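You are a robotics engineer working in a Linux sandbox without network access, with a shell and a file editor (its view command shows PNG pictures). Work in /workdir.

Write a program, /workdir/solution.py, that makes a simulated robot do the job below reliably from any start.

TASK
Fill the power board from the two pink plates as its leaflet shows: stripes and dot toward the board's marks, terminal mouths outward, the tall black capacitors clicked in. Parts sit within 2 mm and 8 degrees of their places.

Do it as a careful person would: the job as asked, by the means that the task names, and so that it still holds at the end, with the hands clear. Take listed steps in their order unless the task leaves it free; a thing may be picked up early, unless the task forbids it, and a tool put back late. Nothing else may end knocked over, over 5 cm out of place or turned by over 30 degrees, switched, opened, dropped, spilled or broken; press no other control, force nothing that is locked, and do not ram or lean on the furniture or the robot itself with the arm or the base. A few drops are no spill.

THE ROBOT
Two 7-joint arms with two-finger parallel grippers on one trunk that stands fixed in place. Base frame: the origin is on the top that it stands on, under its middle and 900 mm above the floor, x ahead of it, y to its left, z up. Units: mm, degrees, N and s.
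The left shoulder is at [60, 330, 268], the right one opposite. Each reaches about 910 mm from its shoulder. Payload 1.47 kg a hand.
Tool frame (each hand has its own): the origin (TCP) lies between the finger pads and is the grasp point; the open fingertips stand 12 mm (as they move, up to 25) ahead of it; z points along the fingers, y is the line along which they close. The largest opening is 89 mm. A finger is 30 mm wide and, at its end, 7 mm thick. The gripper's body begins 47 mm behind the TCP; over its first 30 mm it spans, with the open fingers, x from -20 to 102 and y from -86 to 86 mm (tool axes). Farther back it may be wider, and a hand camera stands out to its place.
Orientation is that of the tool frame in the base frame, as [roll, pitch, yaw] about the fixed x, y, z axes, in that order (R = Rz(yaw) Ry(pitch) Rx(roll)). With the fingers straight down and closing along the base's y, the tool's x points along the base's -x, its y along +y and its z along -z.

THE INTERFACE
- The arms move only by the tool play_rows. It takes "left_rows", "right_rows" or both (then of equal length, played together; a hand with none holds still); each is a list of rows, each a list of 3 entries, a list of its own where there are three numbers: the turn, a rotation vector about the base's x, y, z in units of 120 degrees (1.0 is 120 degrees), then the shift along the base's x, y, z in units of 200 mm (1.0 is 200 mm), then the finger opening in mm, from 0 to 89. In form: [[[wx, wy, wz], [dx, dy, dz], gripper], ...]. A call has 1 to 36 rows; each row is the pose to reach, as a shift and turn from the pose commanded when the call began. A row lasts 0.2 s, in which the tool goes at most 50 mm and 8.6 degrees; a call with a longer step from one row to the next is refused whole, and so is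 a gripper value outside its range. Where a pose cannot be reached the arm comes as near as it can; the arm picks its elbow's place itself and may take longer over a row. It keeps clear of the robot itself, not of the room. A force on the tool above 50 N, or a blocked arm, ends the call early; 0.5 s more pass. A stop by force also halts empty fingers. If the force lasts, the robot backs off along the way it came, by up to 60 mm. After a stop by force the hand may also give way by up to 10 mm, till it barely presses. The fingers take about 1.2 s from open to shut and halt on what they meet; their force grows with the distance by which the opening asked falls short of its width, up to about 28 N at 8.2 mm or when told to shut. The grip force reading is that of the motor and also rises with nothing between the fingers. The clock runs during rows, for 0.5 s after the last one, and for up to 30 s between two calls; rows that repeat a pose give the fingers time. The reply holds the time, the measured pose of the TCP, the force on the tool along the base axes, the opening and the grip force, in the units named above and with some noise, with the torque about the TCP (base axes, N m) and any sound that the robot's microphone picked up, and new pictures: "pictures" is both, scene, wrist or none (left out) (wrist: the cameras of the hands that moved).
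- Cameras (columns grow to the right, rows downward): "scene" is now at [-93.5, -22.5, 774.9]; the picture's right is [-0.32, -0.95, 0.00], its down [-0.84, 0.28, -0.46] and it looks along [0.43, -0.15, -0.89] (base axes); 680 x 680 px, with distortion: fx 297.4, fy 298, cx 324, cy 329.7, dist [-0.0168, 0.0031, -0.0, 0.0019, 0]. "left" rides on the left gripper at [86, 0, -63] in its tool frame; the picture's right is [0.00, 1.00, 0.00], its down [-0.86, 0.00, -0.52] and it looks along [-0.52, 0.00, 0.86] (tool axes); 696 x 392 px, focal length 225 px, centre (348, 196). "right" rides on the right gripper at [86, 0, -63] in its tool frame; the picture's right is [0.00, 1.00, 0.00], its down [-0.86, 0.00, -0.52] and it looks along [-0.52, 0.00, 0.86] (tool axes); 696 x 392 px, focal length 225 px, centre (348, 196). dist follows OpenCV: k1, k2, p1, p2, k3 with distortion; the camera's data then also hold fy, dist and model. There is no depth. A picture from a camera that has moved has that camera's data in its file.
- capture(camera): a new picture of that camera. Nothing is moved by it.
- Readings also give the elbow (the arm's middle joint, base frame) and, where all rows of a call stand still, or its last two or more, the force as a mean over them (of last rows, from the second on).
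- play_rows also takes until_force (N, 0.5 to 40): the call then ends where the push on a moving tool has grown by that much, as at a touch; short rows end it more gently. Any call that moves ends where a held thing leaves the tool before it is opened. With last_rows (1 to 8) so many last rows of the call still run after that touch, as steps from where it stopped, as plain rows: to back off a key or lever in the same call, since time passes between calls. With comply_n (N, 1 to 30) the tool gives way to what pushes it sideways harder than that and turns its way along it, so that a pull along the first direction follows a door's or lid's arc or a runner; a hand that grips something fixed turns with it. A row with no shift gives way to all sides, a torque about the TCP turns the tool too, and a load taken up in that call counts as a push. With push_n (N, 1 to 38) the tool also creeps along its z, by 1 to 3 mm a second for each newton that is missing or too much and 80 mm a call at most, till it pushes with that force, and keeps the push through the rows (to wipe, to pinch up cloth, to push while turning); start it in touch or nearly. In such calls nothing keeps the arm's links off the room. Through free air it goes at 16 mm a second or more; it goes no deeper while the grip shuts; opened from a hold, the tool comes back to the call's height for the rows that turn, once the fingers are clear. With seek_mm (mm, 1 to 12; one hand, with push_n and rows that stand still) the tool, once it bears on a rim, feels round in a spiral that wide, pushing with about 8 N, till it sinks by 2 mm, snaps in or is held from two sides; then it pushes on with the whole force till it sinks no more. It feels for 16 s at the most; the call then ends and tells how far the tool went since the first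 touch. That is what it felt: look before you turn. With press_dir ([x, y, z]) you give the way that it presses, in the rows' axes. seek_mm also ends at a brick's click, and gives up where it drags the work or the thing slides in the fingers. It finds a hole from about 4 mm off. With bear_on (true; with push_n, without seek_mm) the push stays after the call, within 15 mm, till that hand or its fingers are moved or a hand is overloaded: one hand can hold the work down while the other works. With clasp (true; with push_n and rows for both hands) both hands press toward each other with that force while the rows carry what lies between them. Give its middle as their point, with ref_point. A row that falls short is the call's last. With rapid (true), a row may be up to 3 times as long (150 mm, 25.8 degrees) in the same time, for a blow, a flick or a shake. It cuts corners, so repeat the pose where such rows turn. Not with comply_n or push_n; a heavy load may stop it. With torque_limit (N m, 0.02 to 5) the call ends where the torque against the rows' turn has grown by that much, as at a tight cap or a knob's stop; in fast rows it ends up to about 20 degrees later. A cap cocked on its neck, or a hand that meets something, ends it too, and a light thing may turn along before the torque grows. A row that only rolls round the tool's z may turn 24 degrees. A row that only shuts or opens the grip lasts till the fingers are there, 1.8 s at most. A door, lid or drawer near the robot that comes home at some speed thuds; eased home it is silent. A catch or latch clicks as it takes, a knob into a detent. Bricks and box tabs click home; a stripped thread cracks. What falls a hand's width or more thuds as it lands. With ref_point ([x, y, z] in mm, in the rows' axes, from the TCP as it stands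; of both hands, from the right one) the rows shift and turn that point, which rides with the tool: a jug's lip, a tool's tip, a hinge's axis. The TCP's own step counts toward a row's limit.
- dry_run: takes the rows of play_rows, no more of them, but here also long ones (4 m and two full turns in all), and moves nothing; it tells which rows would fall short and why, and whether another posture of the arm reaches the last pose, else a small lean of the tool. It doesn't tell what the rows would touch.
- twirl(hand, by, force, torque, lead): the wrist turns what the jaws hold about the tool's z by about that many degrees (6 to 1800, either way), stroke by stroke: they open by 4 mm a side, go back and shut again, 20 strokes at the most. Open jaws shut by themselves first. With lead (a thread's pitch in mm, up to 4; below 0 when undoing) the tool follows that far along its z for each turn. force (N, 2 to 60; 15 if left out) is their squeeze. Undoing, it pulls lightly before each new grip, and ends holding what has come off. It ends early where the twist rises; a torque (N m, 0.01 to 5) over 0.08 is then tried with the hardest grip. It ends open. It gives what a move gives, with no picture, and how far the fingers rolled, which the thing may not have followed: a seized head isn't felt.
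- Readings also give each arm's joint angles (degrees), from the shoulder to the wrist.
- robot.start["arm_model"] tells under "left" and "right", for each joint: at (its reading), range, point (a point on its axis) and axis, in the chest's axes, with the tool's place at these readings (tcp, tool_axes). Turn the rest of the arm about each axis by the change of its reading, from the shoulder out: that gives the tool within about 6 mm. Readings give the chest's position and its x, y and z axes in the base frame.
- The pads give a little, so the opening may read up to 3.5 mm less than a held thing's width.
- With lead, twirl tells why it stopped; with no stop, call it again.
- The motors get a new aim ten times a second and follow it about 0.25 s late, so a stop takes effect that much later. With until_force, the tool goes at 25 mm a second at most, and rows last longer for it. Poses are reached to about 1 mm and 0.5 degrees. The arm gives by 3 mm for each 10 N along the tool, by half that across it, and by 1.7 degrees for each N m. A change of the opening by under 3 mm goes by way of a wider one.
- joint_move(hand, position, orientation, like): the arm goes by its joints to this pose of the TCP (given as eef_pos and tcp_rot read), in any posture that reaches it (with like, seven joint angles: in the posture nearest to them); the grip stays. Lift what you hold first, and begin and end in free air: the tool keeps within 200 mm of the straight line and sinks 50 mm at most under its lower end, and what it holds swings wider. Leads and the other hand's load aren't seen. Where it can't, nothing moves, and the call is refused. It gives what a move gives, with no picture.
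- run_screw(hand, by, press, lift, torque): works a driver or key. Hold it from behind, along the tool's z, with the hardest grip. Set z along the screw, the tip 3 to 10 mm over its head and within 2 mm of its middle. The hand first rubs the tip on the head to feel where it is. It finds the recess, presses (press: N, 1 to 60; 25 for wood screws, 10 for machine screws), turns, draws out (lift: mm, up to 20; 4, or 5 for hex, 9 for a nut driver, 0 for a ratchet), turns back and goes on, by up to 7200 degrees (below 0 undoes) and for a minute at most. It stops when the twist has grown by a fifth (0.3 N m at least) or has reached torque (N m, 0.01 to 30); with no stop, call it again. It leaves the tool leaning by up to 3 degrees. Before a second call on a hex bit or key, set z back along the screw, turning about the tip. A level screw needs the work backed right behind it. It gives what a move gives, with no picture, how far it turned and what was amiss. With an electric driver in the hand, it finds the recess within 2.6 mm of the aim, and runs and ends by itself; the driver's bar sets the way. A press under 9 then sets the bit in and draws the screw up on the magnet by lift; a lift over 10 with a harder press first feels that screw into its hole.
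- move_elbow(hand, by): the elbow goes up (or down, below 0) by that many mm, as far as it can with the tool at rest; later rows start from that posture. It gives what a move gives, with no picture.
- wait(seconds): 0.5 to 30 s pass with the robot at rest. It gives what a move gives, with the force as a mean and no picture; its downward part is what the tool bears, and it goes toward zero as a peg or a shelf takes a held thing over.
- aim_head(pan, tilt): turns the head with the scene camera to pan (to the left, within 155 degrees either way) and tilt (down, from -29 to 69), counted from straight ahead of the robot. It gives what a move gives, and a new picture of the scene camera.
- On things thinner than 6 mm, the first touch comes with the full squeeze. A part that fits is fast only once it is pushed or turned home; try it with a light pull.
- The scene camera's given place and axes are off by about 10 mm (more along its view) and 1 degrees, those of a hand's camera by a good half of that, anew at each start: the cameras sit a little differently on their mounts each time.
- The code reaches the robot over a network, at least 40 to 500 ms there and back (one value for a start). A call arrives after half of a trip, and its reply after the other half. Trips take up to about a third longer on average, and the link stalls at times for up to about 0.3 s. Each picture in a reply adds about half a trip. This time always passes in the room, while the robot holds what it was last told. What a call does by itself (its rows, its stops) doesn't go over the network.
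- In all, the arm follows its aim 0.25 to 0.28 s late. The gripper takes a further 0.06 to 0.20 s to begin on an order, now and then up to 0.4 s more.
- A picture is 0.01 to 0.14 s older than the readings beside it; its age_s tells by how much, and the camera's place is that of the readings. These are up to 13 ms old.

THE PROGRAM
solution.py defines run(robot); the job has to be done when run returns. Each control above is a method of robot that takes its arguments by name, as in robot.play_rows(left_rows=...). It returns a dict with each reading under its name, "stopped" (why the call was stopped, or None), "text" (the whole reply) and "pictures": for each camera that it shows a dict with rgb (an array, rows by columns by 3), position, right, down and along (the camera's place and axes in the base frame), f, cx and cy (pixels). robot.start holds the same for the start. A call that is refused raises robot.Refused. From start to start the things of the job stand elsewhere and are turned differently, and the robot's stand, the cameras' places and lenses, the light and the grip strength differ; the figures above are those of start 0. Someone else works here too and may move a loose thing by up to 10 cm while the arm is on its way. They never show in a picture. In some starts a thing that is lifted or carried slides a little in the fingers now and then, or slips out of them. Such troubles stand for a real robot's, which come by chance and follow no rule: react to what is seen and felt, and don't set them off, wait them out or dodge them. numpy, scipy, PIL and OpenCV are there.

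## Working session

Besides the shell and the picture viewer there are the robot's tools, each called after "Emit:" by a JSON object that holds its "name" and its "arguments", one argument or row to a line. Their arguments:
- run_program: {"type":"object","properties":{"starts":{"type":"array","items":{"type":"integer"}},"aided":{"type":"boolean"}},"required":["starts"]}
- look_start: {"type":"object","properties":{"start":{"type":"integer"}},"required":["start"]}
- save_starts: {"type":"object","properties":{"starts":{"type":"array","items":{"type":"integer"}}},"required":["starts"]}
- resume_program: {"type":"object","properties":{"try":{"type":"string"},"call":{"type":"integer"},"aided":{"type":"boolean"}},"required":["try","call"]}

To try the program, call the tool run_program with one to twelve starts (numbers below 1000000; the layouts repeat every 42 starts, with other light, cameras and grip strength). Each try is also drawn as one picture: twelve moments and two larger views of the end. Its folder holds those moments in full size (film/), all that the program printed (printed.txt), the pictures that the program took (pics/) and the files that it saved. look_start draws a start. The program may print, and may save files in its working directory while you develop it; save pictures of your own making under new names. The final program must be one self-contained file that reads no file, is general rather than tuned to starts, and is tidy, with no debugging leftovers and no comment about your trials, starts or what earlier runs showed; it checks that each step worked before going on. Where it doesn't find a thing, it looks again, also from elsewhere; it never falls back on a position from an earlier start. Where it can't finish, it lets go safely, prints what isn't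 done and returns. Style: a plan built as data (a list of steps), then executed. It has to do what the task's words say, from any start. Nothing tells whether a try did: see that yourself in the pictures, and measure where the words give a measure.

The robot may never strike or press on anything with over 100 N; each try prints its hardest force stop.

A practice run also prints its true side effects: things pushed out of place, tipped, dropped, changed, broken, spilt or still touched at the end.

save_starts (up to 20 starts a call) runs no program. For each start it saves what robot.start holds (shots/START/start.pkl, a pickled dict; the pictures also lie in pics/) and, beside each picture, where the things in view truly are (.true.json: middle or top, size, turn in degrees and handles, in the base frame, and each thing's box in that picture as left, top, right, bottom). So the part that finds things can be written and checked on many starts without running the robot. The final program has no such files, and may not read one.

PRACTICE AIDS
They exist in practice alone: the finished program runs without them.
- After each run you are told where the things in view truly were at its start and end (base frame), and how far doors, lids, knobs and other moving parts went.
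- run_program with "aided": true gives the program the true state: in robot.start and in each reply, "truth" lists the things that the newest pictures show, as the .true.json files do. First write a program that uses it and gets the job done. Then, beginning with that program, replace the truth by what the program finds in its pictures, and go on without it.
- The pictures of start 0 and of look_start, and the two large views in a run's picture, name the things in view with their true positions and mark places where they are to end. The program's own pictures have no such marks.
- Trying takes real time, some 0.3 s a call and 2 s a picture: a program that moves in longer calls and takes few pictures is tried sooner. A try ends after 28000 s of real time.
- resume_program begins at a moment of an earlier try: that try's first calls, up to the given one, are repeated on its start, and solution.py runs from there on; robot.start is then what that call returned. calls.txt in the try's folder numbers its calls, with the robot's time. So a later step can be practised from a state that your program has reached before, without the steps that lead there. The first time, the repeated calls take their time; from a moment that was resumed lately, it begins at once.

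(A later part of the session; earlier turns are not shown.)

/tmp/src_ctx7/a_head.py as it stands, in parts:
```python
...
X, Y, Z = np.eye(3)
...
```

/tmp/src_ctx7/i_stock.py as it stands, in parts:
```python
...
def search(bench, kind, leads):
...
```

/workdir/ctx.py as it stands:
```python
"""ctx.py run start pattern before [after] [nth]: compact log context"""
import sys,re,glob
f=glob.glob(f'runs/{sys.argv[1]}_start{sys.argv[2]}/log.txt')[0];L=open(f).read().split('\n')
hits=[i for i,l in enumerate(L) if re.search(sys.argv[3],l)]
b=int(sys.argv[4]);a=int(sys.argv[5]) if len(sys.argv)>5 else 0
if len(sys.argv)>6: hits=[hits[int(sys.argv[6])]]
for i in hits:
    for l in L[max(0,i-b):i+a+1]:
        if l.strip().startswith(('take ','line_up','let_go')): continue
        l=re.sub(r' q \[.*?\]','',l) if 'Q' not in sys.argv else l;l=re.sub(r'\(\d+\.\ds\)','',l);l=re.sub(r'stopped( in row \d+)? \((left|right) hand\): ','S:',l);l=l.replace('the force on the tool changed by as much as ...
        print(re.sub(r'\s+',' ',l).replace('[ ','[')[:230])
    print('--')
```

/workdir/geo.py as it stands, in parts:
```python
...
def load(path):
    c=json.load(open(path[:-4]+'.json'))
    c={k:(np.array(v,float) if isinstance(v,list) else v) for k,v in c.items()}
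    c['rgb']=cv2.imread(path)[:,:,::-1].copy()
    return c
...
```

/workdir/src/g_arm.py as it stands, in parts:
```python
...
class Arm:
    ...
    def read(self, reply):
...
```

```bash
cd /workdir; python ctx.py 022 227 'has turned in the fingers' 14 10 0 | cut -c1-200; sed -n '320,528p' runs/022_start227/log.txt | grep -v '^    \.\|no free way\|VIEW' | cut -c1-210; python - <<'E'
import pickle,glob
for i in range(36,60):
    d=pickle.load(open(f'/workdir/runs/022_start227/view{i:03d}.pkl','rb'))
    print(i,d['hand'],round(d['time']),[(t['centre'],t['tilt']) for t in d['truth'] or [] if 'output term' in t['name']])
E
grep -h "spot_board\|calibrate\|patches" runs/022_start222/log.txt | head -20
```

```text
 VIEW 46 
 fit_part output terminal share 1.00 moved [0.23 -0.9 0. 0. 0. 0.94] 
 find_from_above True colour 0.80 
 . r 327.1 [255.5 -409.5 51. ] F [0.7 -0.2 -0.3] g 21.7 0.0 
 . r 328.6 [254.7 -409.3 39.5] F [-0.2 0.3 0.3] g 21.7 0.1 
 . r 330.4 [255.8 -409.7 39.2] F [0.4 -0.1 0.5] g 13.9 28.2 
 VIEW 47 
 fit_part output terminal share 0.88 moved [-0.05 -0. 0.01 0. -0.01 1.55] 
 measure_held [-1.05 0.4 -1.17 -0.1 0.1 -1.7 ] 
 . r 332.3 [254.9 -408.4 51. ] F [0.3 0. -0.7] g 13.9 28.1 
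 . r 333.5 [254.9 -409.4 74.2] F [0.3 -0.6 0.3] g 12.3 0.9 
 VIEW 48 
 fit_part output terminal share 0.20 moved [0.82 -0.14 -0.01 0.03 0.29 0.24] 
 fit_part output terminal share 0.27 moved [0. -0.08 -1.49 0.02 -0.07 -0.11] 
!! measure_held Trouble the output terminal has turned in the fingers
 . r 335.0 [254.9 -409.3 74. ] F [-0.5 0.2 0.2] g 0.2 22.5 S:the held thing left the tool 
 . r 336.4 [255.6 -408.6 85. ] F [-0.7 -0.7 0.2] g 0.2 22.5 
 . r 337.4 [255.4 -408.4 86.8] F [-0.3 -0.2 0.3] g 0.2 22.8 
 . r 338.6 [255.9 -409.8 72.3] F [-0.5 0.5 0.8] g 0.2 23.2 
 VIEW 49 
!! measure_held Trouble the output terminal is not between the fingers
 give_up done 
 . r 340.1 [255.8 -409.7 72.3] F [0.3 0. 0.2] g 0.2 22.5 
 . r 341.6 [256.5 -409.9 83.5] F [-0.2 -0.7 0.9] g 0.2 22.5 
 . r 342.6 [256.3 -409.8 95.3] F [-0.6 0.9 -0.3] g 0.2 22.5 
--
#### take stock after a trouble
  patches [[330.0, -229.0, 86.0]] (0.0s)
  patches [[330.0, -455.0, 177.0], [356.0, 48.0, 173.0]] (0.0s)
  follow_board True [ 324.8  -231.23   18.74  -93.55] (0.0s)
  follow_board True [ 324.8  -231.23   18.74  -93.55] (0.0s)
  is_there film capacitor True share 0.93 colour 0.78 [0.18 0.44 0.35 0.07 0.08 0.35] [-0.25  0.19  0.39]
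  is_there film capacitor True share 0.72 colour 0.87 [-0.32  0.61  0.62  0.7  -0.02  0.72] [-0.84  0.7   1.2 ]
  is_there bridge rectifier True share 0.67 colour 0.78 [ 0.13 -0.15  0.31  0.32 -0.77 -0.94] [-0.23 -0.24 -0.75]
  is_there mains terminal True share 0.81 colour 0.73 [-0.39 -0.13  0.53  0.88 -0.17  1.06] [ 0.25 -0.08  0.19]
  check_board lost [] (1.9s)
  is_there fuse holder True share 0.86 colour 0.81 [-0.47 -0.32  0.08  0.01  0.01  1.02] None
  is_there filter capacitor True share 0.89 colour 0.86 [ 0.39  0.32 -0.3   0.26  0.1  -1.26] None
  is_there output relay True share 0.95 colour 0.79 [-0.11  0.56 -0.06  0.31 -0.11  0.13] None
  is_there filter capacitor True share 0.93 colour 0.86 [-0.23  0.31 -0.07  0.1   0.19 -1.96] None
  is_there output relay True share 0.92 colour 0.85 [ 0.34 -0.51 -0.12 -0.26 -0.27  0.89] None
  is_there snap-in capacitor True share 0.85 colour 0.88 [ 0.12  0.25 -0.19  0.16  0.06 -0.83] None
  is_there snap-in capacitor True share 0.84 colour 0.91 [-0.03  0.04 -0.58 -0.22  0.18 -0.75] None
  is_there filter capacitor True share 0.96 colour 0.73 [ 0.07 -0.17  0.17  0.12 -0.26 -1.67] None
  is_there output terminal True share 0.93 colour 0.75 [-0.44  0.43  0.29  0.09  0.09  0.73] None
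  check_plate lost [] (3.0s)
  check_plate lost [] (0.0s)
  recognise output terminal 3 [ 287. -142.   19.] q 0.45 (array([ 299.2, -130.6,   20.7]), 'up', array([ 0.07,  0.67, -0.74]), np.False_) []
  recognise output terminal 6 [ 299. -131.   19.] q 0.03 (array([ 301.9, -130.2,   15.5]), 'up', array([ 0.18,  0.93, -0.31]), np.False_) []
  examine output terminal False (18.0s)
  recognise output terminal 3 [ 291. -178.   19.] q 0.36 (array([ 292.2, -168.8,   50.8]), 'up', array([-0.98,  0.19,  0.06]), np.False_) []
  recognise output terminal 6 [ 292. -169.   19.] q -0.23 (array([ 288.2, -167.5,   44.8]), 'up', array([-0.99,  0.03, -0.1 ]), np.False_) []
  examine output terminal False (18.0s)
  recognise output terminal 3 [ 259. -178.   19.] q 0.24 (array([ 264.1, -158. ,   36.2]), 'up', array([ 0.95,  0.25, -0.19]), np.False_) []
  examine output terminal False (6.3s)
  recognise output terminal 2 [ 103. -286.    0.] q -0.51 (array([  96.1, -285.7,    7.6]), 'up', array([-0.19,  0.32,  0.93]), np.False_) []
  examine output terminal False (4.1s)
  recognise output terminal 3 [ 475. -202.    0.] q 0.36 (array([ 492.5, -196.5,   32.1]), 'up', array([ 0.67, -0.24,  0.71]), np.False_) []
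  recognise output terminal 6 [ 493. -197.    0.] q -0.38 (array([ 500.7, -210.9,   23.4]), 'up', array([-0.88,  0.01, -0.47]), np.False_) []
  examine output terminal False (16.8s)
  recognise output terminal 3 [ 463. -166.    0.] q 0.00 None []
  examine output terminal False (1.9s)
  recognise output terminal 3 [ 219. -222.    0.] q 0.00 None []
  examine output terminal False (2.9s)
  search missing ['output terminal'] (71.3s)
#### set the output terminal at (22, -64)
36 left 259 [([256.0, -409.0, 18.0], 0), ([254.0, -457.0, 18.0], 0)]
37 left 266 [([256.0, -409.0, 18.0], 0), ([254.0, -457.0, 18.0], 0)]
38 left 269 [([256.0, -409.0, 18.0], 0), ([254.0, -457.0, 18.0], 0)]
39 left 278 [([256.0, -409.0, 18.0], 0), ([254.0, -457.0, 18.0], 0)]
40 left 286 [([256.0, -409.0, 18.0], 0), ([254.0, -457.0, 18.0], 0)]
41 left 294 [([256.0, -409.0, 18.0], 0), ([254.0, -457.0, 18.0], 0)]
42 left 296 [([256.0, -409.0, 18.0], 0), ([254.0, -457.0, 18.0], 0)]
43 left 299 [([256.0, -409.0, 18.0], 0), ([254.0, -457.0, 18.0], 0)]
44 left 301 [([256.0, -409.0, 18.0], 0), ([254.0, -457.0, 18.0], 0)]
45 left 310 [([256.0, -409.0, 18.0], 0), ([254.0, -457.0, 18.0], 0)]
46 right 323 [([256.0, -409.0, 18.0], 0), ([254.0, -457.0, 18.0], 0)]
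47 right 330 [([256.0, -409.0, 18.0], 0), ([254.0, -457.0, 18.0], 0)]
48 right 334 [([255.0, -408.0, 18.0], 0), ([254.0, -457.0, 18.0], 0)]
49 right 339 [([255.0, -408.0, 18.0], 0), ([254.0, -457.0, 18.0], 0)]
50 right 350 [([255.0, -408.0, 18.0], 0), ([254.0, -457.0, 18.0], 0)]
51 right 352 [([255.0, -408.0, 18.0], 0), ([254.0, -457.0, 18.0], 0)]
52 right 355 []
53 right 359 [([255.0, -408.0, 18.0], 0), ([254.0, -457.0, 18.0], 0)]
54 right 365 [([255.0, -408.0, 18.0], 0)]
55 right 370 [([255.0, -408.0, 18.0], 0), ([254.0, -457.0, 18.0], 0)]
56 right 377 [([255.0, -408.0, 18.0], 0), ([254.0, -457.0, 18.0], 0)]
57 right 382 [([255.0, -408.0, 18.0], 0), ([254.0, -457.0, 18.0], 0)]
58 right 387 [([255.0, -408.0, 18.0], 0), ([254.0, -457.0, 18.0], 0)]
59 right 389 [([255.0, -408.0, 18.0], 0), ([254.0, -457.0, 18.0], 0)]
  patches [[336.0, -206.0, 97.0]] (0.0s)
  patches [[286.0, 67.0, 176.0], [221.0, -466.0, 1.0]] (0.0s)
  spot_board [ 330.44 -209.08   22.37  -82.93] (0.6s)
  spot_board [ 329.03 -200.86   23.02  -82.84] (0.5s)
  spot_board [ 321.05 -209.09   23.4   -83.02] (0.4s)
  spot_board [ 322.38 -200.29   22.75  -82.79] (0.5s)
  spot_board [ 267.83 -204.06   23.88  -84.27] (0.4s)
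  calibrate [ 325.11 -205.29   19.      0.      0.    -83.87] 24.87 [ 1.99 -5.6   0.82  0.08  0.28  1.12  0.9 ] [41, 33, 29, 38, 32] (0.0s)
  patches [[276.0, -201.0, 96.0]] (0.0s)
  patches [[221.0, -466.0, 1.0], [287.0, 67.0, 176.0]] (0.0s)
  spot_board [ 268.93 -203.76   22.06  -84.18] (0.5s)
  spot_board [ 267.96 -196.26   22.94  -84.06] (0.5s)
  spot_board [ 260.01 -204.09   23.85  -84.17] (0.5s)
  spot_board [ 261.1  -195.65   22.86  -84.04] (0.5s)
  spot_board [ 267.49 -204.21   23.79  -84.26] (0.6s)
  calibrate [ 264.11 -200.58   19.      0.      0.    -84.3 ] 0.28 [ 4.   -5.79  1.69 -0.08 -0.16  0.12  0.15] [40, 31, 29, 37, 41] (0.0s)
  spot_board [ 265.6  -204.49   15.03  -84.66] (0.5s)
  spot_board [ 268.28 -197.8    16.05  -84.29] (0.5s)
  spot_board [ 263.08 -196.1    15.8   -84.34] (0.5s)
  spot_board [ 267.2  -204.34   16.23  -84.43] (0.5s)
```

View /workdir/runs/022_start227/film.png

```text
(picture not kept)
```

```bash
cd /workdir; python - <<'E'
import re
t=0;n=0
for l in open('runs/022_start227/log.txt'):
    if l.startswith('    .'): t=float(l.split()[2]);continue
    if 'no free way' in l and l.startswith('!! travel'): continue
    if t>560 and (l.startswith(('!!','==','####')) or 'examine' in l and 'True' in l or re.search(r"lost \['",l) or 'push_in False' in l):
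        l=re.sub(r'\s+',' ',l).replace('[ ','[');l=re.sub(r'(\d)\.\d+',r'\1',l);l=re.sub(r' tool .*cost',' c',l)
        if l.startswith('#### set'): continue
        print(int(t),l[:130]);n+=1
        if n>75: break
E
```

```text
623 == output terminal right from [253 -456 12 0 0 87] to [259 -249 18 0. 0. -93] c 2 
660 !! next_move Trouble no output terminal was found 
662 #### take stock after a trouble 
925 !! next_move Trouble no output terminal was found 
930 #### take stock after a trouble 
993  examine output terminal True (17s) 
993 !! next_move Trouble no way was found to bring the output terminal to its place 
1013 #### take stock after a trouble 
1132  examine output terminal True (18s) 
1132 !! next_move Trouble no way was found to bring the output terminal to its place 
1152 #### take stock after a trouble 
1321  examine output terminal True (18s) 
1321 == output terminal left from [265 -204 21 94 7 87] to [188 -106 7 91 1 -69] c 9 
1339 !! take Trouble the output terminal is not where it was 
1341 #### take stock after a trouble 
1467  examine output terminal True (17s) 
1467 !! next_move Trouble no way was found to bring the output terminal to its place 
1487 #### take stock after a trouble 
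1646  examine output terminal True (16s) 
1646 == output relay right from [301 -420 11 0 -0 88] to [295 -250 19 0. 0. -93 ] c 2 
1702 == output relay right from [298 -490 11 -0 -0 -92] to [292 -305 19 0. 0. -93] c 2 
1732 == filter capacitor right from [345 -508 11 0 0 175] to [333 -227 18 0. 0. -93 ] c 1 
1783 == filter capacitor right from [347 -460 11 0 0 86] to [330 -260 19 0. 0. -93 ] c 2 
1815 == filter capacitor right from [349 -412 12 0 -0 -93] to [328 -292 19 0. 0. -93] c 2 
1845 == fuse holder right from [251 -504 12 0 0 -1] to [326 -325 19 0. 0. 86 ] c 2 
1873 == transformer left from [429 77 12 0 0 -6] to [382 -158 19 0. 0. -93] c 6 
1901 !! call NoWay the left arm refused (it found no way there; nothing moved) 
1901 !! call NoWay the left arm refused (it found no way there; nothing moved) 
1901 !! call NoWay the left arm refused (it found no way there; nothing moved) 
1925 == ring choke left from [375 84 12. 0. -0. 83] to [337 -147 19 0. 0. 86] c 1 
1966 == regulator left from [420 6 12 -0 0 -96] to [370 -316 19 0. 0. -93] c 5 
2004 == snap-in capacitor right from [399 -422 11 0 0 88] to [377 -220 18 0. 0. -93] c 2 
2028 #### SHIFT None [27 2 0. ] 0 
2033 !! line_up Trouble the board is not where it was 
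2074  examine snap-in capacitor True (7s) 
2083 #### take stock after a trouble 
2100  check_board lost ['film capacitor', 'film capacitor', 'bridge rectifier', 'mains terminal', 'output terminal', 'output relay', 'o
2203  examine film capacitor True (11s) 
2297  examine film capacitor True (11s) 
2473  examine bridge rectifier True (14s) 
2593  examine mains terminal True (16s) 
2688  examine output terminal True (16s) 
2841  examine output terminal True (16s) 
2901  examine output relay True (5s) 
2967  examine output relay True (4s) 
3088  examine filter capacitor True (14s) 
3194  examine filter capacitor True (6s) 
3321  examine filter capacitor True (16s) 
3511  examine fuse holder True (4s) 
3568  examine transformer True (13s) 
3737  examine ring choke True (21s) 
3882  examine regulator True (17s) 
3882 == film capacitor left from [302 -145 18 -0. 0 85] to [331 -378 19 0. 0. -93] c 3 
3962  examine film capacitor True (5s) 
3962 == film capacitor left ROUGH from [299 -188 19 0 0. -93] to [280. -90. 6 0 0. -123] c 10 
4021 !! glide Trouble the left arm did not arrive (stopped in row 2 (left hand): the force on the tool changed by as much as was asked;
4060  examine film capacitor True (5s) 
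4066 #### take stock after a trouble 
4111  examine film capacitor True (5s) 
4161  examine mains terminal True (18s) 
4249  examine output terminal True (17s) 
4454  examine output terminal True (17s) 
4487  examine output relay True (7s) 
4561  examine output relay True (7s) 
4591  examine transformer True (13s) 
4618  examine ring choke True (9s) 
4655  examine snap-in capacitor True (7s) 
4655 == film capacitor left ROUGH from [299 -189 19 -0 0 86 ] to [280 -90 6 -0 0 56 ] c 10 
4714 !! glide Trouble the left arm did not arrive (stopped in row 2 (left hand): the force on the tool changed by as much as was asked;
4750  examine film capacitor True (5s) 
4756 #### take stock after a trouble 
4801  examine film capacitor True (5s) 
4855  examine mains terminal True (21s) 
4903  examine output terminal True (21s) 
4977  examine output terminal True (22s) 
5018  examine output relay True (9s) 
```

```bash
cd /workdir; cat > tl.py <<'E'
"""tl.py RUN START [from] [n]: timeline"""
import re,sys
t=0;n=0;a=sys.argv;t0=float(a[3]) if len(a)>3 else 0;N=int(a[4]) if len(a)>4 else 60
for l in open(f'runs/{a[1]}_start{a[2]}/log.txt'):
    if l.startswith('    .'): t=float(l.split()[2]);continue
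    if 'no free way' in l and l.startswith('!! travel') or l.startswith('#### set'): continue
    if t>=t0 and (l.startswith(('!!','==','####')) or 'examine' in l or 'recognise' in l and 'R' in a or re.search(r"lost \['",l) or 'push_in False' in l):
        l=re.sub(r'\s+',' ',l).replace('[ ','[');l=re.sub(r'(\d\d)\.\d+',r'\1',l);l=re.sub(r' tool .*cost',' c',l).replace('np.','').replace('array','')
        print(int(t),l[:170]);n+=1
        if n>N: break
E
python tl.py 022 226 130 50 R;echo; python tl.py 022 242 650 30 R
```

```text
137 #### keep pictures of the bench 
163 #### take stock after a trouble 
206  recognise regulator 3 [479. -574. 0.] q 0.46 (([446, -566, 13]), 'up', ([0.88, -0.47, 0.02]), False_) [] 
234  recognise regulator 6 [447. -567. 0.] q 0.39 (([437, -559, 2.8]), 'up', ([0.07, -0.97, -0.25]), False_) [] 
234  examine regulator False (37s) 
272  recognise regulator 3 [335. -574. 0.] q 0.59 (([325, -560, 1.4]), 'up', ([-0.05, -0.95, -0.31]), False_) [] 
300  recognise regulator 6 [326. -560. 0.] q 0.59 (([337, -547. , 15]), 'up', ([0.02, -0.63, -0.77]), True_) [] 
300  examine regulator False (40s) 
343  recognise regulator 3 [295. -574. 0.] q 0.57 (([288, -560, -0.5]), 'up', ([0.21, -0.98, -0.03]), True_) [] 
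371  recognise regulator 6 [289. -561. -0.] q 0.63 (([292, -547. , 20]), 'up', ([-0.02, -0.72, -0.69]), True_) [] 
371  examine regulator False (41s) 
425  recognise regulator 3 [347. -98. 19.] q -0.21 (([345, -95, 48]), 'up', ([-1. , 0.01, 0.07]), False_) [] 
425  examine regulator False (14s) 
450  recognise regulator 3 [263. -106. 19.] q 0.54 (([254, -101. , 21]), 'up', ([-0.88, -0.47, 0.08]), False_) [] 
476  recognise regulator 6 [254. -101. 19.] q 0.49 (([268, -98, 28]), 'up', ([0.93, -0.34, -0.15]), True_) [] 
476  examine regulator False (37s) 
519  recognise regulator 3 [331. -330. 19.] q 0.72 (([338, -347, 36]), 'up', ([-1. , 0.03, -0.01]), True_) [] 
543  recognise regulator 6 [339. -347. 19.] q 0.56 (([339, -350. , 30]), 'up', ([-0.95, -0.29, 0.11]), False_) [] 
543  examine regulator False (38s) 
583  recognise regulator 3 [235. -302. 19.] q -1.42 (([249, -302, 41]), 'up', ([-0.99, -0.11, -0.02]), False_) [] 
583  examine regulator False (12s) 
599  examine regulator False (0.6s) 
620  recognise regulator 3 [379. -86. 0.] q 0.54 (([387, -77, 24]), 'up', ([0.11, -0.94, -0.33]), True_) [] 
651  recognise regulator 6 [388. -78. 0.] q 0.56 (([379, -90. , 37]), 'up', ([-0.07, -0.1 , -0.99]), False_) [] 
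651  examine regulator False (40s) 
651 == film capacitor left from [308 45 12. 0.02 0.01 156] to [279 -142 19 0. 0. -85] c 1.2 
703 == film capacitor left from [337 111 11 0. 0. -113] to [283 -186 18 0. 0. -85] c 0.9 
721 !! travel Trouble the left arm was stopped on its way (stopped (left hand): the held thing left the tool; the commanded pose is now the measured one) 
724 #### take stock after a trouble 
769  recognise film capacitor 3 [331. 54. 12.] q 1.52 (([330, 55, 16]), 'up', ([0.01, 1. , 0.04]), True_) [([332, 53, 17], 90)] 
769  examine film capacitor True (4.8s) 
790  recognise regulator 3 [323. 30. 12.] q -2.62 (([335, 46, 19]), 'up', ([-0.83, -0.44, 0.36]), False_) [] 
790  examine regulator False (15s) 
822  recognise regulator 3 [339. 86. 12.] q -4.01 (([351, 72, 32]), 'up', ([-0.93, -0.14, -0.33]), True_) [] 
822  examine regulator False (16s) 
850  recognise regulator 3 [295. 46. 12.] q -4.48 (([313, 32. , 37]), 'up', ([-0.96, -0.11, -0.25]), True_) [] 
850  examine regulator False (14s) 
881  recognise regulator 3 [367. -350. 0.] q 0.58 (([373, -349, 11]), 'up', ([-0.88, -0.38, -0.28]), False_) [] 
907  recognise regulator 6 [374. -349. 0.] q 0.51 (([376. , -342, 19]), 'up', ([-0.99, -0.17, 0.01]), True_) [] 
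907  examine regulator False (38s) 
965  recognise regulator 3 [303. 22. 12.] q -1.27 (([307, 4.3, 47. ]), 'up', ([-0.99, -0.12, 0.11]), False_) [] 
965  examine regulator False (22s) 
990  recognise regulator 3 [399. 6. 12.] q 1.35 (([397, 5.9, 30]), 'up', ([-0., -0., 1.]), True_) [([398, 6.0, 27], 0)] 
990  examine regulator True (13s) 
990 == film capacitor left from [335 47 16 87 -0.44 -146] to [284 -186 19 0. 0. -85] c 17 
1008 !! call NoWay the left arm refused (it found no way there; nothing moved) 
1010 !! call NoWay the left arm refused (it found no way there; nothing moved) 
1011 !! call NoWay the left arm refused (it found no way there; nothing moved) 
1017 !! glide Trouble the left arm did not arrive (it fell short) 
1017 !! call NoWay the left arm refused (it found no way there; nothing moved) 
1020 #### take stock after a trouble 

659 == ring choke left from [209 143 12. 0. 0. 106 ] to [267 -106 18 0. 0. 88] c 2.9 
676 !! hover_over NoWay there is no room for the hand at the ring choke 
722  recognise ring choke 3 [209. 143. 12.] q 1.36 (([210, 143, 26]), 'up', ([-0.04, -0.1 , 0.99]), True_) [([209, 144, 24], 0)] 
722  examine ring choke True (6.8s) 
730 == ring choke left from [208 143 11 -5.59 2.03 -67] to [267 -106 18 0. 0. -91] c 2.9 
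779  recognise ring choke 3 [267. -107. 19.] q 1.24 (([267, -104, 30]), 'up', ([-0.23, 0.09, 0.97]), True_) [([267, -106, 31], 0)] 
779  examine ring choke True (6.7s) 
779 == ring choke left from [265 -108 16 5.6 13 90] to [266 -106 19 0. 0. 88 ] c 5.0 
832  recognise ring choke 3 [267. -106. 19.] q 1.20 (([267, -105, 31]), 'up', ([0.13, -0.08, 0.99]), True_) [([266, -107, 31], 0)] 
832  examine ring choke True (6.9s) 
832 == ring choke left from [266 -107 16 -4.75 -7.56 -89] to [266 -106 19 0. 0. -91] c 2.9 
880  recognise ring choke 3 [266. -106. 19.] q 1.17 (([266, -104, 30]), 'up', ([-0.28, 0.03, 0.96]), True_) [([266, -107, 31], 0)] 
880  examine ring choke True (6.9s) 
880 == ring choke left from [265 -108 16 2.02 16 89] to [266 -106 18 0. 0. 88] c 4.5 
949  recognise ring choke 3 [267. -106. 20.] q 1.33 (([267, -105, 33]), 'up', ([-0.06, 0.11, 0.99]), True_) [([266, -106, 31], 0)] 
949  examine ring choke True (7.2s) 
949 == ring choke left from [266 -106 18 6.4 3.61 89] to [267 -106 19 0. 0. 88] c 2.6 
996  recognise ring choke 3 [266. -106. 19.] q 1.37 (([267, -106. , 32. ]), 'up', ([0.08, -0.1 , 0.99]), True_) [([266, -106, 31], 0)] 
996  examine ring choke True (6.8s) 
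996 == ring choke left from [265 -107 17 -5.84 -4.51 -90] to [266 -106 18 0. 0. -91] c 2.7 
1050  recognise ring choke 3 [267. -106. 19.] q 1.25 (([267, -104, 31]), 'up', ([-0.2 , 0.1 , 0.97]), True_) [([266, -106, 31], 0)] 
1050  examine ring choke True (6.8s) 
1050 == ring choke left from [265 -107 16 6.01 11 91] to [266 -105 18 0. 0. 88] c 3.8 
1103  recognise ring choke 3 [266. -106. 19.] q 1.23 (([266, -105, 31]), 'up', ([-0.1 , 0.06, 0.99]), True_) [([266, -106, 31], 0)] 
1103  examine ring choke True (6.8s) 
1110 #### take stock after a trouble 
1144  recognise ring choke 3 [267. -106. 19.] q 1.26 (([267. , -105, 31]), 'up', ([-0.15, 0.09, 0.98]), True_) [([266, -106, 31], 0)] 
1144  examine ring choke True (6.7s) 
1144 == ring choke left from [265 -107 16 5.29 8.46 90 ] to [265 -106 18 0. 0. 88] c 4.4 
1192  recognise ring choke 3 [266. -106. 19.] q 1.14 (([267, -104, 30]), 'up', ([0.25, -0.12, 0.96]), False_) [([266, -106, 31], 0)] 
1211  recognise ring choke 6 [268. -104. 19.] q 1.37 (([266, -105, 31]), 'up', ([-0.01, 0.01, 1. ]), True_) [([266, -106, 31], 0)] 
```

```bash
cd /workdir; python ctx.py 022 227 'check_board lost \[.film' 60 0 0 | grep -v '^ \. ' | cut -c1-170 | head -48; echo ==== D; grep -v '^    \.' runs/022_start226/log.txt | sed -n '/left plate/,/keep pictures/p' | cut -c1-150 | head -60
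```

```text
 VIEW 297 
 VIEW 298 
 VIEW 299 
 recognise snap-in capacitor 3 [399. -422. 12.] q 1.56 (array([398.6, -422.8, 31.8]), 'up', array([0., -0., 1.]), np.True_) [([398.0, -423.0, 28.0], 0)]
 part snap-in capacitor [398.56 -422.84 12. 87.02] 0.90 558
 examine snap-in capacitor True 
 give_up done 
#### take stock after a trouble
 VIEW 300 
 patches [[330.0, -228.0, 86.0]] 
 patches [[331.0, -453.0, 177.0], [355.0, 49.0, 173.0]] 
 VIEW 301 
 VIEW 302 
 VIEW 303 
 VIEW 304 
 fit_part assembly share 0.31 moved [0.65 0.77 0.14 -0. -0. 0.06] 
 follow_board False [352.29 -228.24 18.96 -93.34] 
 fit_part assembly share 0.30 moved [0.32 -0.24 -0.02 -0. 0. 0.31] 
 follow_board False [352.29 -228.24 18.96 -93.34] 
 fit_part assembly share 0.25 moved [0.74 0.42 0.19 0. -0. -0.28] 
 follow_board False [352.29 -228.24 18.96 -93.34] 
 fit_part assembly share 0.31 moved [-0.46 -0.49 0.15 -0. 0. 0.28] 
 follow_board False [352.29 -228.24 18.96 -93.34] 
 spot_board None 
 spot_board None 
 spot_board [308.42 -291.55 19.87 86.03] 
 follow_board True [308.73 -292.06 19.17 86.22] 
 follow_board True [309.13 -292.5 19.03 86.25] 
 is_there film capacitor False share 0.11 colour 0.00 [0.71 0.11 -0.04 -0.07 -0.04 -1.1 ] [1.33 0.54 -0.93]
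 is_there film capacitor False share 0.30 colour 0.00 [0.66 0.22 0.04 -0.01 0.1 2.18] [0.81 1.69 2.18]
 is_there bridge rectifier False share 0.23 colour 0.34 [-1.39 1.01 0.09 0.05 0.02 0.72] [-0.82 0.35 -1.25]
 is_there mains terminal False share 0.22 colour 0.61 [0.6 -0.91 0.04 0.08 0.12 2.4 ] [2.11 -0.31 3.39]
 is_there output terminal False share 0.33 colour 0.25 [-0.04 0.52 -0.09 -0.39 0.25 3.92] [0.08 1.4 1.54]
 is_there output relay False share 0.28 colour 0.01 [0.71 0.04 -0.07 0.36 -0.06 1. ] [0.59 0.5 0.74]
 is_there output relay False share 0.33 colour 0.00 [-0.28 -0.1 0.05 0.07 0.12 -0.49] [-0.55 -0.15 -1.35]
 is_there filter capacitor False share 0.30 colour 0.00 [-0.59 0.85 -0.05 0.05 0.13 -1.22] [-1.12 1.08 -0.79]
 is_there filter capacitor False share 0.28 colour 0.06 [0.26 -1. 0.19 -0.29 -0.04 -0.3 ] [0.26 -1.13 -1.38]
 is_there filter capacitor False share 0.29 colour 0.06 [-0.21 -0.53 -0.14 0.21 -0.28 6.31] [-0.1 -0.27 8.01]
 is_there fuse holder False share 0.37 colour 0.01 [-0.31 -0.53 -0.05 0.12 0.17 -5.76] [0.59 0.27 174.9 ]
 is_there transformer False share 0.35 colour 0.00 [-1.25 -0.54 -0.07 0.03 0.19 0.27] [-2.2 -0.34 0.33]
 is_there ring choke False share 0.27 colour 0.09 [-0.42 0.55 0.05 0.01 0.04 2.16] [0.01 -0.72 -176.91]
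 is_there regulator False share 0.20 colour 0.28 [-0.44 -0.46 -0.4 0.7 0.21 -1.43] [-0.38 -0.87 -1.35]
 is_there snap-in capacitor True share 0.89 colour 0.92 [-1.23 -0.12 0.02 -0.16 0.31 3.25] None
 check_board lost ['film capacitor', 'film capacitor', 'bridge rectifier', 'mains terminal', 'output terminal', 'output relay', 'output relay', 'filter capacitor', 'filte
--
==== D
#### find the parts in the left plate
  VIEW 10 
  spot_board [ 306.68 -218.58   28.51  -84.96] (0.6s)
  VIEW 11 
  spot_board [ 309.56 -234.06   24.88  -84.8 ] (0.5s)
  VIEW 12 
  spot_board [ 322.28 -214.84   23.29  -84.83] (0.5s)
  VIEW 13 
  spot_board [ 322.32 -232.93   24.77  -84.9 ] (0.6s)
  VIEW 14 
  spot_board [ 303.77 -218.48   22.83  -85.03] (0.5s)
  calibrate [ 314.94 -224.17   19.      0.      0.    -85.  ] 0.43 [-4.77  8.51  8.22  0.44 -0.28 -0.02  0.56] [41, 30, 28, 36, 39] (0.0s)
  VIEW 15 
  patches [[313.0, -214.0, 95.0]] (0.0s)
  patches [[297.0, -447.0, 178.0], [349.0, 78.0, 156.0]] (0.0s)
  VIEW 16 
  spot_board [ 306.58 -217.99   26.41  -85.01] (0.6s)
  VIEW 17 
  spot_board [ 309.46 -234.14   24.65  -84.86] (0.5s)
  VIEW 18 
  spot_board [ 322.18 -215.13   23.66  -84.73] (0.5s)
  VIEW 19 
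  spot_board [ 322.72 -232.53   24.99  -84.74] (0.5s)
  VIEW 20 
  spot_board [ 303.84 -218.47   22.88  -85.02] (0.6s)
  calibrate [ 315.   -224.22   19.      0.      0.    -85.13] 0.25 [-4.22  7.48  8.4   0.1  -0.52  0.14  0.14] [41, 31, 28, 35, 38] (0.0s)
!! travel NoWay the left arm has no free way
  VIEW 21 
  VIEW 22 
  VIEW 23 
  find_parts 7 (2.2s)
  part film capacitor [308.34  45.88  12.   156.28] 0.91 inf
  part mains terminal [ 280.13   95.56   11.99 -114.34] 0.99 136
  part bridge rectifier [350.1   27.26  12.   -24.26] 0.88 187
  part film capacitor [ 337.59  111.48   11.99 -113.41] 0.91 inf
  part transformer [428.53  70.92  11.97 -24.22] 0.79 858
  part ring choke [379.29  92.76  12.    66.38] 0.82 inf
  part regulator [403.96  -8.13  12.   161.43] 0.40 85
#### keep pictures of the bench
```

```bash
cd /workdir; echo F; python ctx.py 022 242 'no room for the hand' 16 0 0 Q| cut -c1-200; echo G; python ctx.py 022 226 'it fell short' 16 0 0 Q | cut -c1-220; echo I;  python ctx.py 022 229 'SHIFT' 0 24 0 | cut -c1-160; python tl.py 022 226 1020 22;  python tl.py 022 229 600 22
```

```text
F
 . l 667.7 [209.2 143.7 104.4] q [47 -38 6 172 5 46 154] F [-1. -0.5 -0.7] g 19.2 0.0 
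 VIEW 117 
 fit_part ring choke share 0.84 moved [0.25 -0.08 -0. 0. 0. -0.14] 
 find_from_above True colour 0.85 
 . l 670.8 [208.7 142.2 54.5] q [46 -26 7 175 6 31 154] F [0.7 -0.7 -0.8] g 19.2 0.1 
 . l 672.0 [209.9 143.1 43.9] q [46 -22 7 175 6 28 153] F [-0.5 -0.1 -0.3] g 19.2 0.1 
 . l 673.9 [210.1 143. 43.9] q [46 -22 7 175 6 28 153] F [-0.4 0.5 -0.1] g 10.1 27.7 
 VIEW 118 
 fit_part ring choke share 0.72 moved [0.14 0.45 -0. -0. 0.01 -6.46] 
 measure_held [0.87 -1.15 -0.34 -0.09 0.1 6.5 ] 
 . l 675.3 [209.3 144. 55.3] q [46 -26 7 175 6 32 153] F [0.3 0.2 0.8] g 10.1 28.0 
 . l 676.1 [210. 143. 68.4] q [46 -30 7 174 6 36 153] F [-0.2 0.8 0.4] g 10.1 27.7 
 VIEW 119 
 fit_part ring choke share 0.53 moved [-0.12 0.09 0. -0.03 0.04 -0.63] 
 fit_part ring choke share 0.47 moved [-0.01 0.05 0.06 -0.04 0.19 -0.54] 
 measure_held [0.79 -1.26 -0.34 -0.12 0.05 7.13] 
!! hover_over NoWay there is no room for the hand at the ring choke
--
G
 search missing [] 
#### set the film capacitor at (-40, -28)
 next_move 
== film capacitor left from [335.32 47.74 16.45 87.81 -0.44 -146.51] to [284.64 -186.87 19.68 0. 0. -85.05] tool [319. 73. 40. 179. -63. -56.] -> [180. 25. 5.] cost 17.7
 . l 1006.3 [343.9 32.2 124.1] q [16 -13 34 155 -5 18 -151] F [0.7 -0.4 0. ] g 33.8 0.0 
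 . l 1008.6 [414.4 82.2 407.1] q [74 -49 -38 166 5 -26 -126] F [-0.4 0.5 0.3] g 33.8 0.2 
!! call NoWay the left arm refused (it found no way there; nothing moved)
 . l 1010.4 [432.9 108.9 307.7] q [102 -65 -74 172 4 -49 -106] F [-0.1 -0.5 0.3] g 33.8 0.0 
!! call NoWay the left arm refused (it found no way there; nothing moved)
 . l 1011.9 [399.7 90.2 206.4] q [116 -75 -92 175 6 -59 -100] F [0.7 0.2 -0.2] g 33.8 0.0 
!! call NoWay the left arm refused (it found no way there; nothing moved)
 . l 1014.1 [318.5 74.7 100.2] q [128 -87 -109 178 9 -70 -96] F [-0.7 0.3 -0.4] g 33.8 0.0 
 VIEW 123 
 fit_part film capacitor share 0.94 moved [-0.59 -0.01 0.26 -0.01 -1.28 -0.05] 
 find_from_above True colour 0.95 
 . l 1017.5 [319.7 75. 70.4] q [115 -115 -114 175 15 -72 -129] F [0.7 -0.2 -0.8] g 33.8 0.0 {'left hand out of reach, approached as far as the arm can': "row 4 (row 4: the arm would meet the robot's body; short by 9.0 mm
!! glide Trouble the left arm did not arrive (it fell short)
--
I
#### SHIFT None [14.43 43.45 0. ] -2.6004664429604785
 . l 618.5 [373.3 23.1 83.4] F [-0.3 1. -0.5] g 34.6 28.2 
 . l 621.2 [336. -246. 103.2] F [0. -0.1 0.5] g 34.6 27.3 
 VIEW 109 
 fit_part regulator share 0.80 moved [-0.03 -0.06 0. -0.5 -0.05 0.27] 
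 measure_held [-1.2 0.1 -0.02 -0.25 -0.57 0.06] 
 fit_part assembly share 0.30 moved [0.4 -0.16 0.5 0. 0. 0.25] 
 follow_board False [289.13 -163.73 18.86 -90.98] 
 . l 624.7 [334.5 -246.9 66. ] F [0.7 0. -0.6] g 34.6 28.0 
 VIEW 110 
 fit_part regulator share 0.77 moved [-0.02 0.08 -0.01 0.29 0.04 -0.2 ] 
 measure_held [-1.08 0.11 -0.03 -0.23 -0.86 0.26] 
 fit_part assembly share 0.33 moved [0.05 -0.03 -0.06 -0. 0. -0.09] 
 follow_board False [289.13 -163.73 18.86 -90.98] 
 . l 626.1 [335.2 -245.9 63.6] F [0.4 -0.7 -0.8] g 34.6 27.8 
 . l 628.0 [336. -247.8 60.6] F [-0.1 1.3 1. ] g 34.6 27.3 S:force 
 . l 645.3 [336.5 -248.1 60.6] F [-1.9 1.4 7.8] g 34.6 28.5 {'the left tool went since the first touch': [0.0, -0.3, 0.0]}
 . l 646.2 [336.8 -247.7 60.5] F [0.6 -0.6 0.2] g 34.6 28.2 
 push_in False height 5.74 
 . l 647.5 [337.5 -248.4 69.3] F [0. -0.5 -0.5] g 34.6 28.0 
 VIEW 111 
 fit_part regulator share 0.77 moved [-0.03 0.12 0.01 0.09 0.09 0.26] 
 measure_held [-1.14 0.07 -0.02 -0.38 -0.96 0.03] 
 fit_part assembly share 0.31 moved [-0.08 0.4 -0.43 -0. -0. 0.18] 
 follow_board False [289.13 -163.73 18.86 -90.98] 
--
1020 #### take stock after a trouble 
1077  examine film capacitor True (5.0s) 
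1077 == film capacitor left from [335 47 16 89 -0.48 -146] to [338 -178 23 89 -0.12 170. ] c 4.8 
1129  examine film capacitor True (3.8s) 
1129 == film capacitor left from [338 -179 24 -92 2.69 -9.46] to [344 -177 23 -90 0.66 30. ] c 4.1 
1149 #### SHIFT None [-55 37 0. ] -1.4008483438034507 
1174  examine film capacitor True (3.6s) 
1174 == film capacitor left from [342 -178 24 -88 0.45 28] to [228 -146 18 0. 0. 93] c 13 
1224  push_in False height 3.97 (0.0s) 
1266  examine film capacitor True (3.7s) 
1266 == film capacitor left from [230 -145 24 -94 -0.44 -87] to [294 -137 23 -91 -0.11 30. ] c 7.2 
1293 !! glide Trouble the left arm did not arrive (stopped in row 2 (left hand): the force on the tool changed by as much as was asked; the commanded pose now lies on the row'
1320  examine film capacitor True (3.7s) 
1325 #### take stock after a trouble 
1359  examine film capacitor True (3.8s) 
1359 == film capacitor left from [230 -146 25 98 0.79 94] to [344 -177 24 92 0.19 -150. ] c 5.2 
1407  examine film capacitor True (3.6s) 
1407 == film capacitor left from [343 -177 23 -89 2.3 29] to [283 -186 18 0. 0. 94] c 13 
1464  examine film capacitor True (3.7s) 
1464 == bridge rectifier left from [350 25 11 -0.31 -0.23 -22] to [319 -181 19 0. 0. -85] c 3.6 
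1503 == mains terminal left from [280 95 11 -0.19 -0.12 -114] to [245 -159 18 0. 0. -85] c 0.8 
1538 == output terminal right from [229 -409 12. 0. -0. -90] to [252 -251 18 0. 0. -85] c 2.3 
1571 == output terminal right from [229 -458 12. 0. 0.01 89] to [257 -305 19 0. 0. -84] c 1.9 
616 #### SHIFT None [14 43 0. ] -2.6004664429604785 
646  push_in False height 5.74 (0.0s) 
669  push_in False height 5.94 (0.0s) 
691  push_in False height 5.94 (0.0s) 
715  push_in False height 6.01 (0.0s) 
716 !! insert Trouble the regulator does not go into its holes 
742  examine regulator True (15s) 
758 #### take stock after a trouble 
793 == regulator left from [410 45 12 0.46 -0.11 -80] to [327 -287 18 0. 0. -88] c 4.3 
841 == snap-in capacitor right from [375 -511 12. -0. -0. -2.76] to [325 -191 18 0. 0. -88] c 2.3 
882 == snap-in capacitor right from [378 -451 12. 0.01 0.02 87 ] to [326 -234 19 0. 0. -88] c 2.5 
899 !! travel Trouble the right arm was stopped on its way (stopped (right hand): the held thing left the tool; the commanded pose is now the measured one) 
900 #### take stock after a trouble 
953  examine snap-in capacitor True (6.2s) 
953 == snap-in capacitor right from [398 -386 13 90 4.97 136] to [289 77 24 90 4.97 30. ] c 1.9 
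1019  examine snap-in capacitor True (6.8s) 
1019 == snap-in capacitor left from [292 78 23 88 21 29] to [375 -511 12. -0. -0. -2.76] c 9.8 
1090  examine snap-in capacitor True (9.3s) 
1090 == snap-in capacitor right from [375 -511 11 -0.01 -0.02 8.21] to [326 -235 19 0. 0. -88] c 2.5 
1127 #### check the filled board 
1148 #### take the hands away 
```

```bash
cd /workdir; python - <<'E'
import re,glob,numpy as np,collections
T=[];F=[];Y=collections.defaultdict(list);Q=[];FB=collections.defaultdict(list)
for f in glob.glob('runs/02[12]_*/log.txt')+glob.glob('runs/01[89]_*/log.txt'):
    L=open(f).read().split('\n');kind=None;t=0;shift=False
    for i,l in enumerate(L):
        if l.startswith('    .'):
            t=float(l.split()[2]);m=re.search(r'q \[(.*?)\]',l);Q.append((l.split()[1]=='l',*map(int,m.group(1).split())))
        if '227' in f and t>2000: break
        if 'SHIFT None' in l: shift=True
        if 'check_board' in l: shift=False
        if l.startswith('  recognise') and 'examine' in ' '.join(L[i+1:i+3]):
            q=float(re.search(r' q (\S+)',l).group(1));(F if l.rstrip().endswith('[]') else T).append((q,l.split()[1][:5]))
        if l.startswith('=='):
            kind=l.split()[1];m=re.search(r'-> \[(.*?)\]',l);a=[float(x) for x in m.group(1).split()];lean=abs(a[1])+180-abs(a[0]);rough='ROUGH' in l
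        if l.startswith('  measure_held') and kind and not rough and lean<3 and not any(x.startswith('  measure_held') for x in L[i+1:i+1]):
            v=[float(x) for x in re.search(r'\[(.*?)\]',l).group(1).split()]
            if 'follow_board' in ' '.join(L[i+1:i+3]): Y[kind].append(v)
        if l.startswith('  follow_board') and kind and 'measure_held' in ' '.join(L[i-2:i]) and not shift:
            sh=re.search(r'assembly share (\S+)',L[i-1]);FB[int(lean//10)*10].append(('True' in l,sh and float(sh.group(1))))
print('true',sorted(T)[:14],len(T));print('false',sorted(F)[-16:],len(F))
for k,v in Y.items(): v=np.array(v);print(k,len(v),'mean',v.mean(0).round(1),'sd',v.std(0).round(1),'max',abs(v).max(0).round(1))
Q=np.array(Q)
for h in (0,1): print(h,np.percentile(Q[Q[:,0]==h,1:],[0,0.5,99.5,100],axis=0).round().tolist())
for k,v in sorted(FB.items()): print(k,len(v),'pads',sum(a and s is None for a,s in v),'asm ok',sorted(s for a,s in v if a and s)[:6],'fail',[s for a,s in v if not a])
E
```

```text
true [(-1.35, 'regul'), (-1.29, 'regul'), (-1.25, 'regul'), (-1.11, 'regul'), (-0.49, 'snap-'), (-0.29, 'filte'), (-0.17, 'outpu'), (-0.08, 'filte'), (0.0, 'filte'), (0.0, 'filte'), (0.0, 'filte'), (0.0, 'filte'), (0.0, 'filte'), (0.0, 'filte')] 269
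false [(0.77, 'outpu'), (0.8, 'outpu'), (0.89, 'snap-'), (1.01, 'snap-'), (1.32, 'snap-'), (1.33, 'snap-'), (1.34, 'snap-'), (1.36, 'snap-'), (1.38, 'snap-'), (1.43, 'snap-'), (1.47, 'snap-'), (1.5, 'snap-'), (1.52, 'snap-'), (1.54, 'snap-'), (1.55, 'film'), (1.57, 'snap-')] 90
film 77 mean [-0.7  0.2  0.2  0.   0.6 -0.2] sd [0.6 0.3 0.5 0.1 0.3 0.7] max [1.9 0.7 1.5 0.2 1.4 2. ]
bridge 43 mean [-0.3  0.1  0.1 -0.   0.2 -0.2] sd [0.7 0.2 0.5 0.1 0.6 0.5] max [1.5 0.6 1.6 0.3 1.9 1.1]
mains 34 mean [-0.3  0.2  0.3  0.1  0.6  0. ] sd [0.6 0.3 0.8 0.1 0.5 0.5] max [1.5 0.6 2.5 0.3 1.7 1.6]
output 137 mean [-0.6  0.1  0.  -0.   0.5 -0.1] sd [0.7 0.3 0.4 0.2 0.5 0.7] max [2.5 0.6 1.5 0.4 1.8 2.5]
filter 103 mean [-0.7  0.1  0.1 -0.   1.  -0.2] sd [0.7 0.2 0.4 0.2 0.8 1.4] max [2.1 0.6 1.2 0.5 2.5 8.3]
fuse 35 mean [-0.5  0.1 -0.1 -0.2  0.5  0.4] sd [0.7 0.2 0.7 0.2 0.5 0.8] max [1.5 0.5 1.4 0.7 1.8 1.6]
ring 38 mean [-0.4  0.2 -0.3 -0.   0.1  0.5] sd [0.7 0.5 1.2 0.2 0.3 1.3] max [1.6 1.6 2.9 0.6 0.8 5.1]
snap-in 62 mean [-0.3  0.1 -0.  -0.1  0.3 -0.3] sd [0.6 0.2 0.5 0.2 0.5 2.4] max [ 1.6  0.4  1.   0.5  1.2 10.9]
transformer 20 mean [-0.8  0.3  0.1 -0.1  0.9 -0.2] sd [0.6 0.2 0.3 0.4 0.7 0.4] max [2.1 0.7 0.7 0.7 2.2 0.8]
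regulator 26 mean [ 0.3  0.4 -0.1  0.3 -0.3  0. ] sd [0.8 0.4 0.6 0.4 0.6 0.4] max [1.4 1.3 1.6 1.6 1.6 0.9]
0 [[-172.0, -100.0, -125.0, 80.0, -177.0, -93.0, -168.0], [-161.0, -71.0, -109.0, 97.0, -173.0, -92.0, -160.0], [119.0, 62.0, 114.0, 164.0, -39.0, 105.0, 155.0], [144.0, 95.0, 117.0, 174.0, 0.0, 117.0, 174.0]]
1 [[-132.0, -115.0, -124.0, 26.0, -144.0, -86.0, -169.0], [-58.0, -57.0, -115.0, 53.0, -117.0, -72.0, -159.0], [129.0, 67.0, 97.0, 179.0, 121.0, 92.0, 158.0], [164.0, 90.0, 127.0, 181.0, 142.0, 110.0, 175.0]]
0 600 pads 510 asm ok [0.62, 0.65, 0.67, 0.68, 0.68, 0.69] fail []
10 18 pads 16 asm ok [0.77, 0.78] fail []
20 18 pads 17 asm ok [0.79] fail []
30 7 pads 6 asm ok [] fail [None]
50 2 pads 2 asm ok [] fail []
60 4 pads 4 asm ok [] fail []
```

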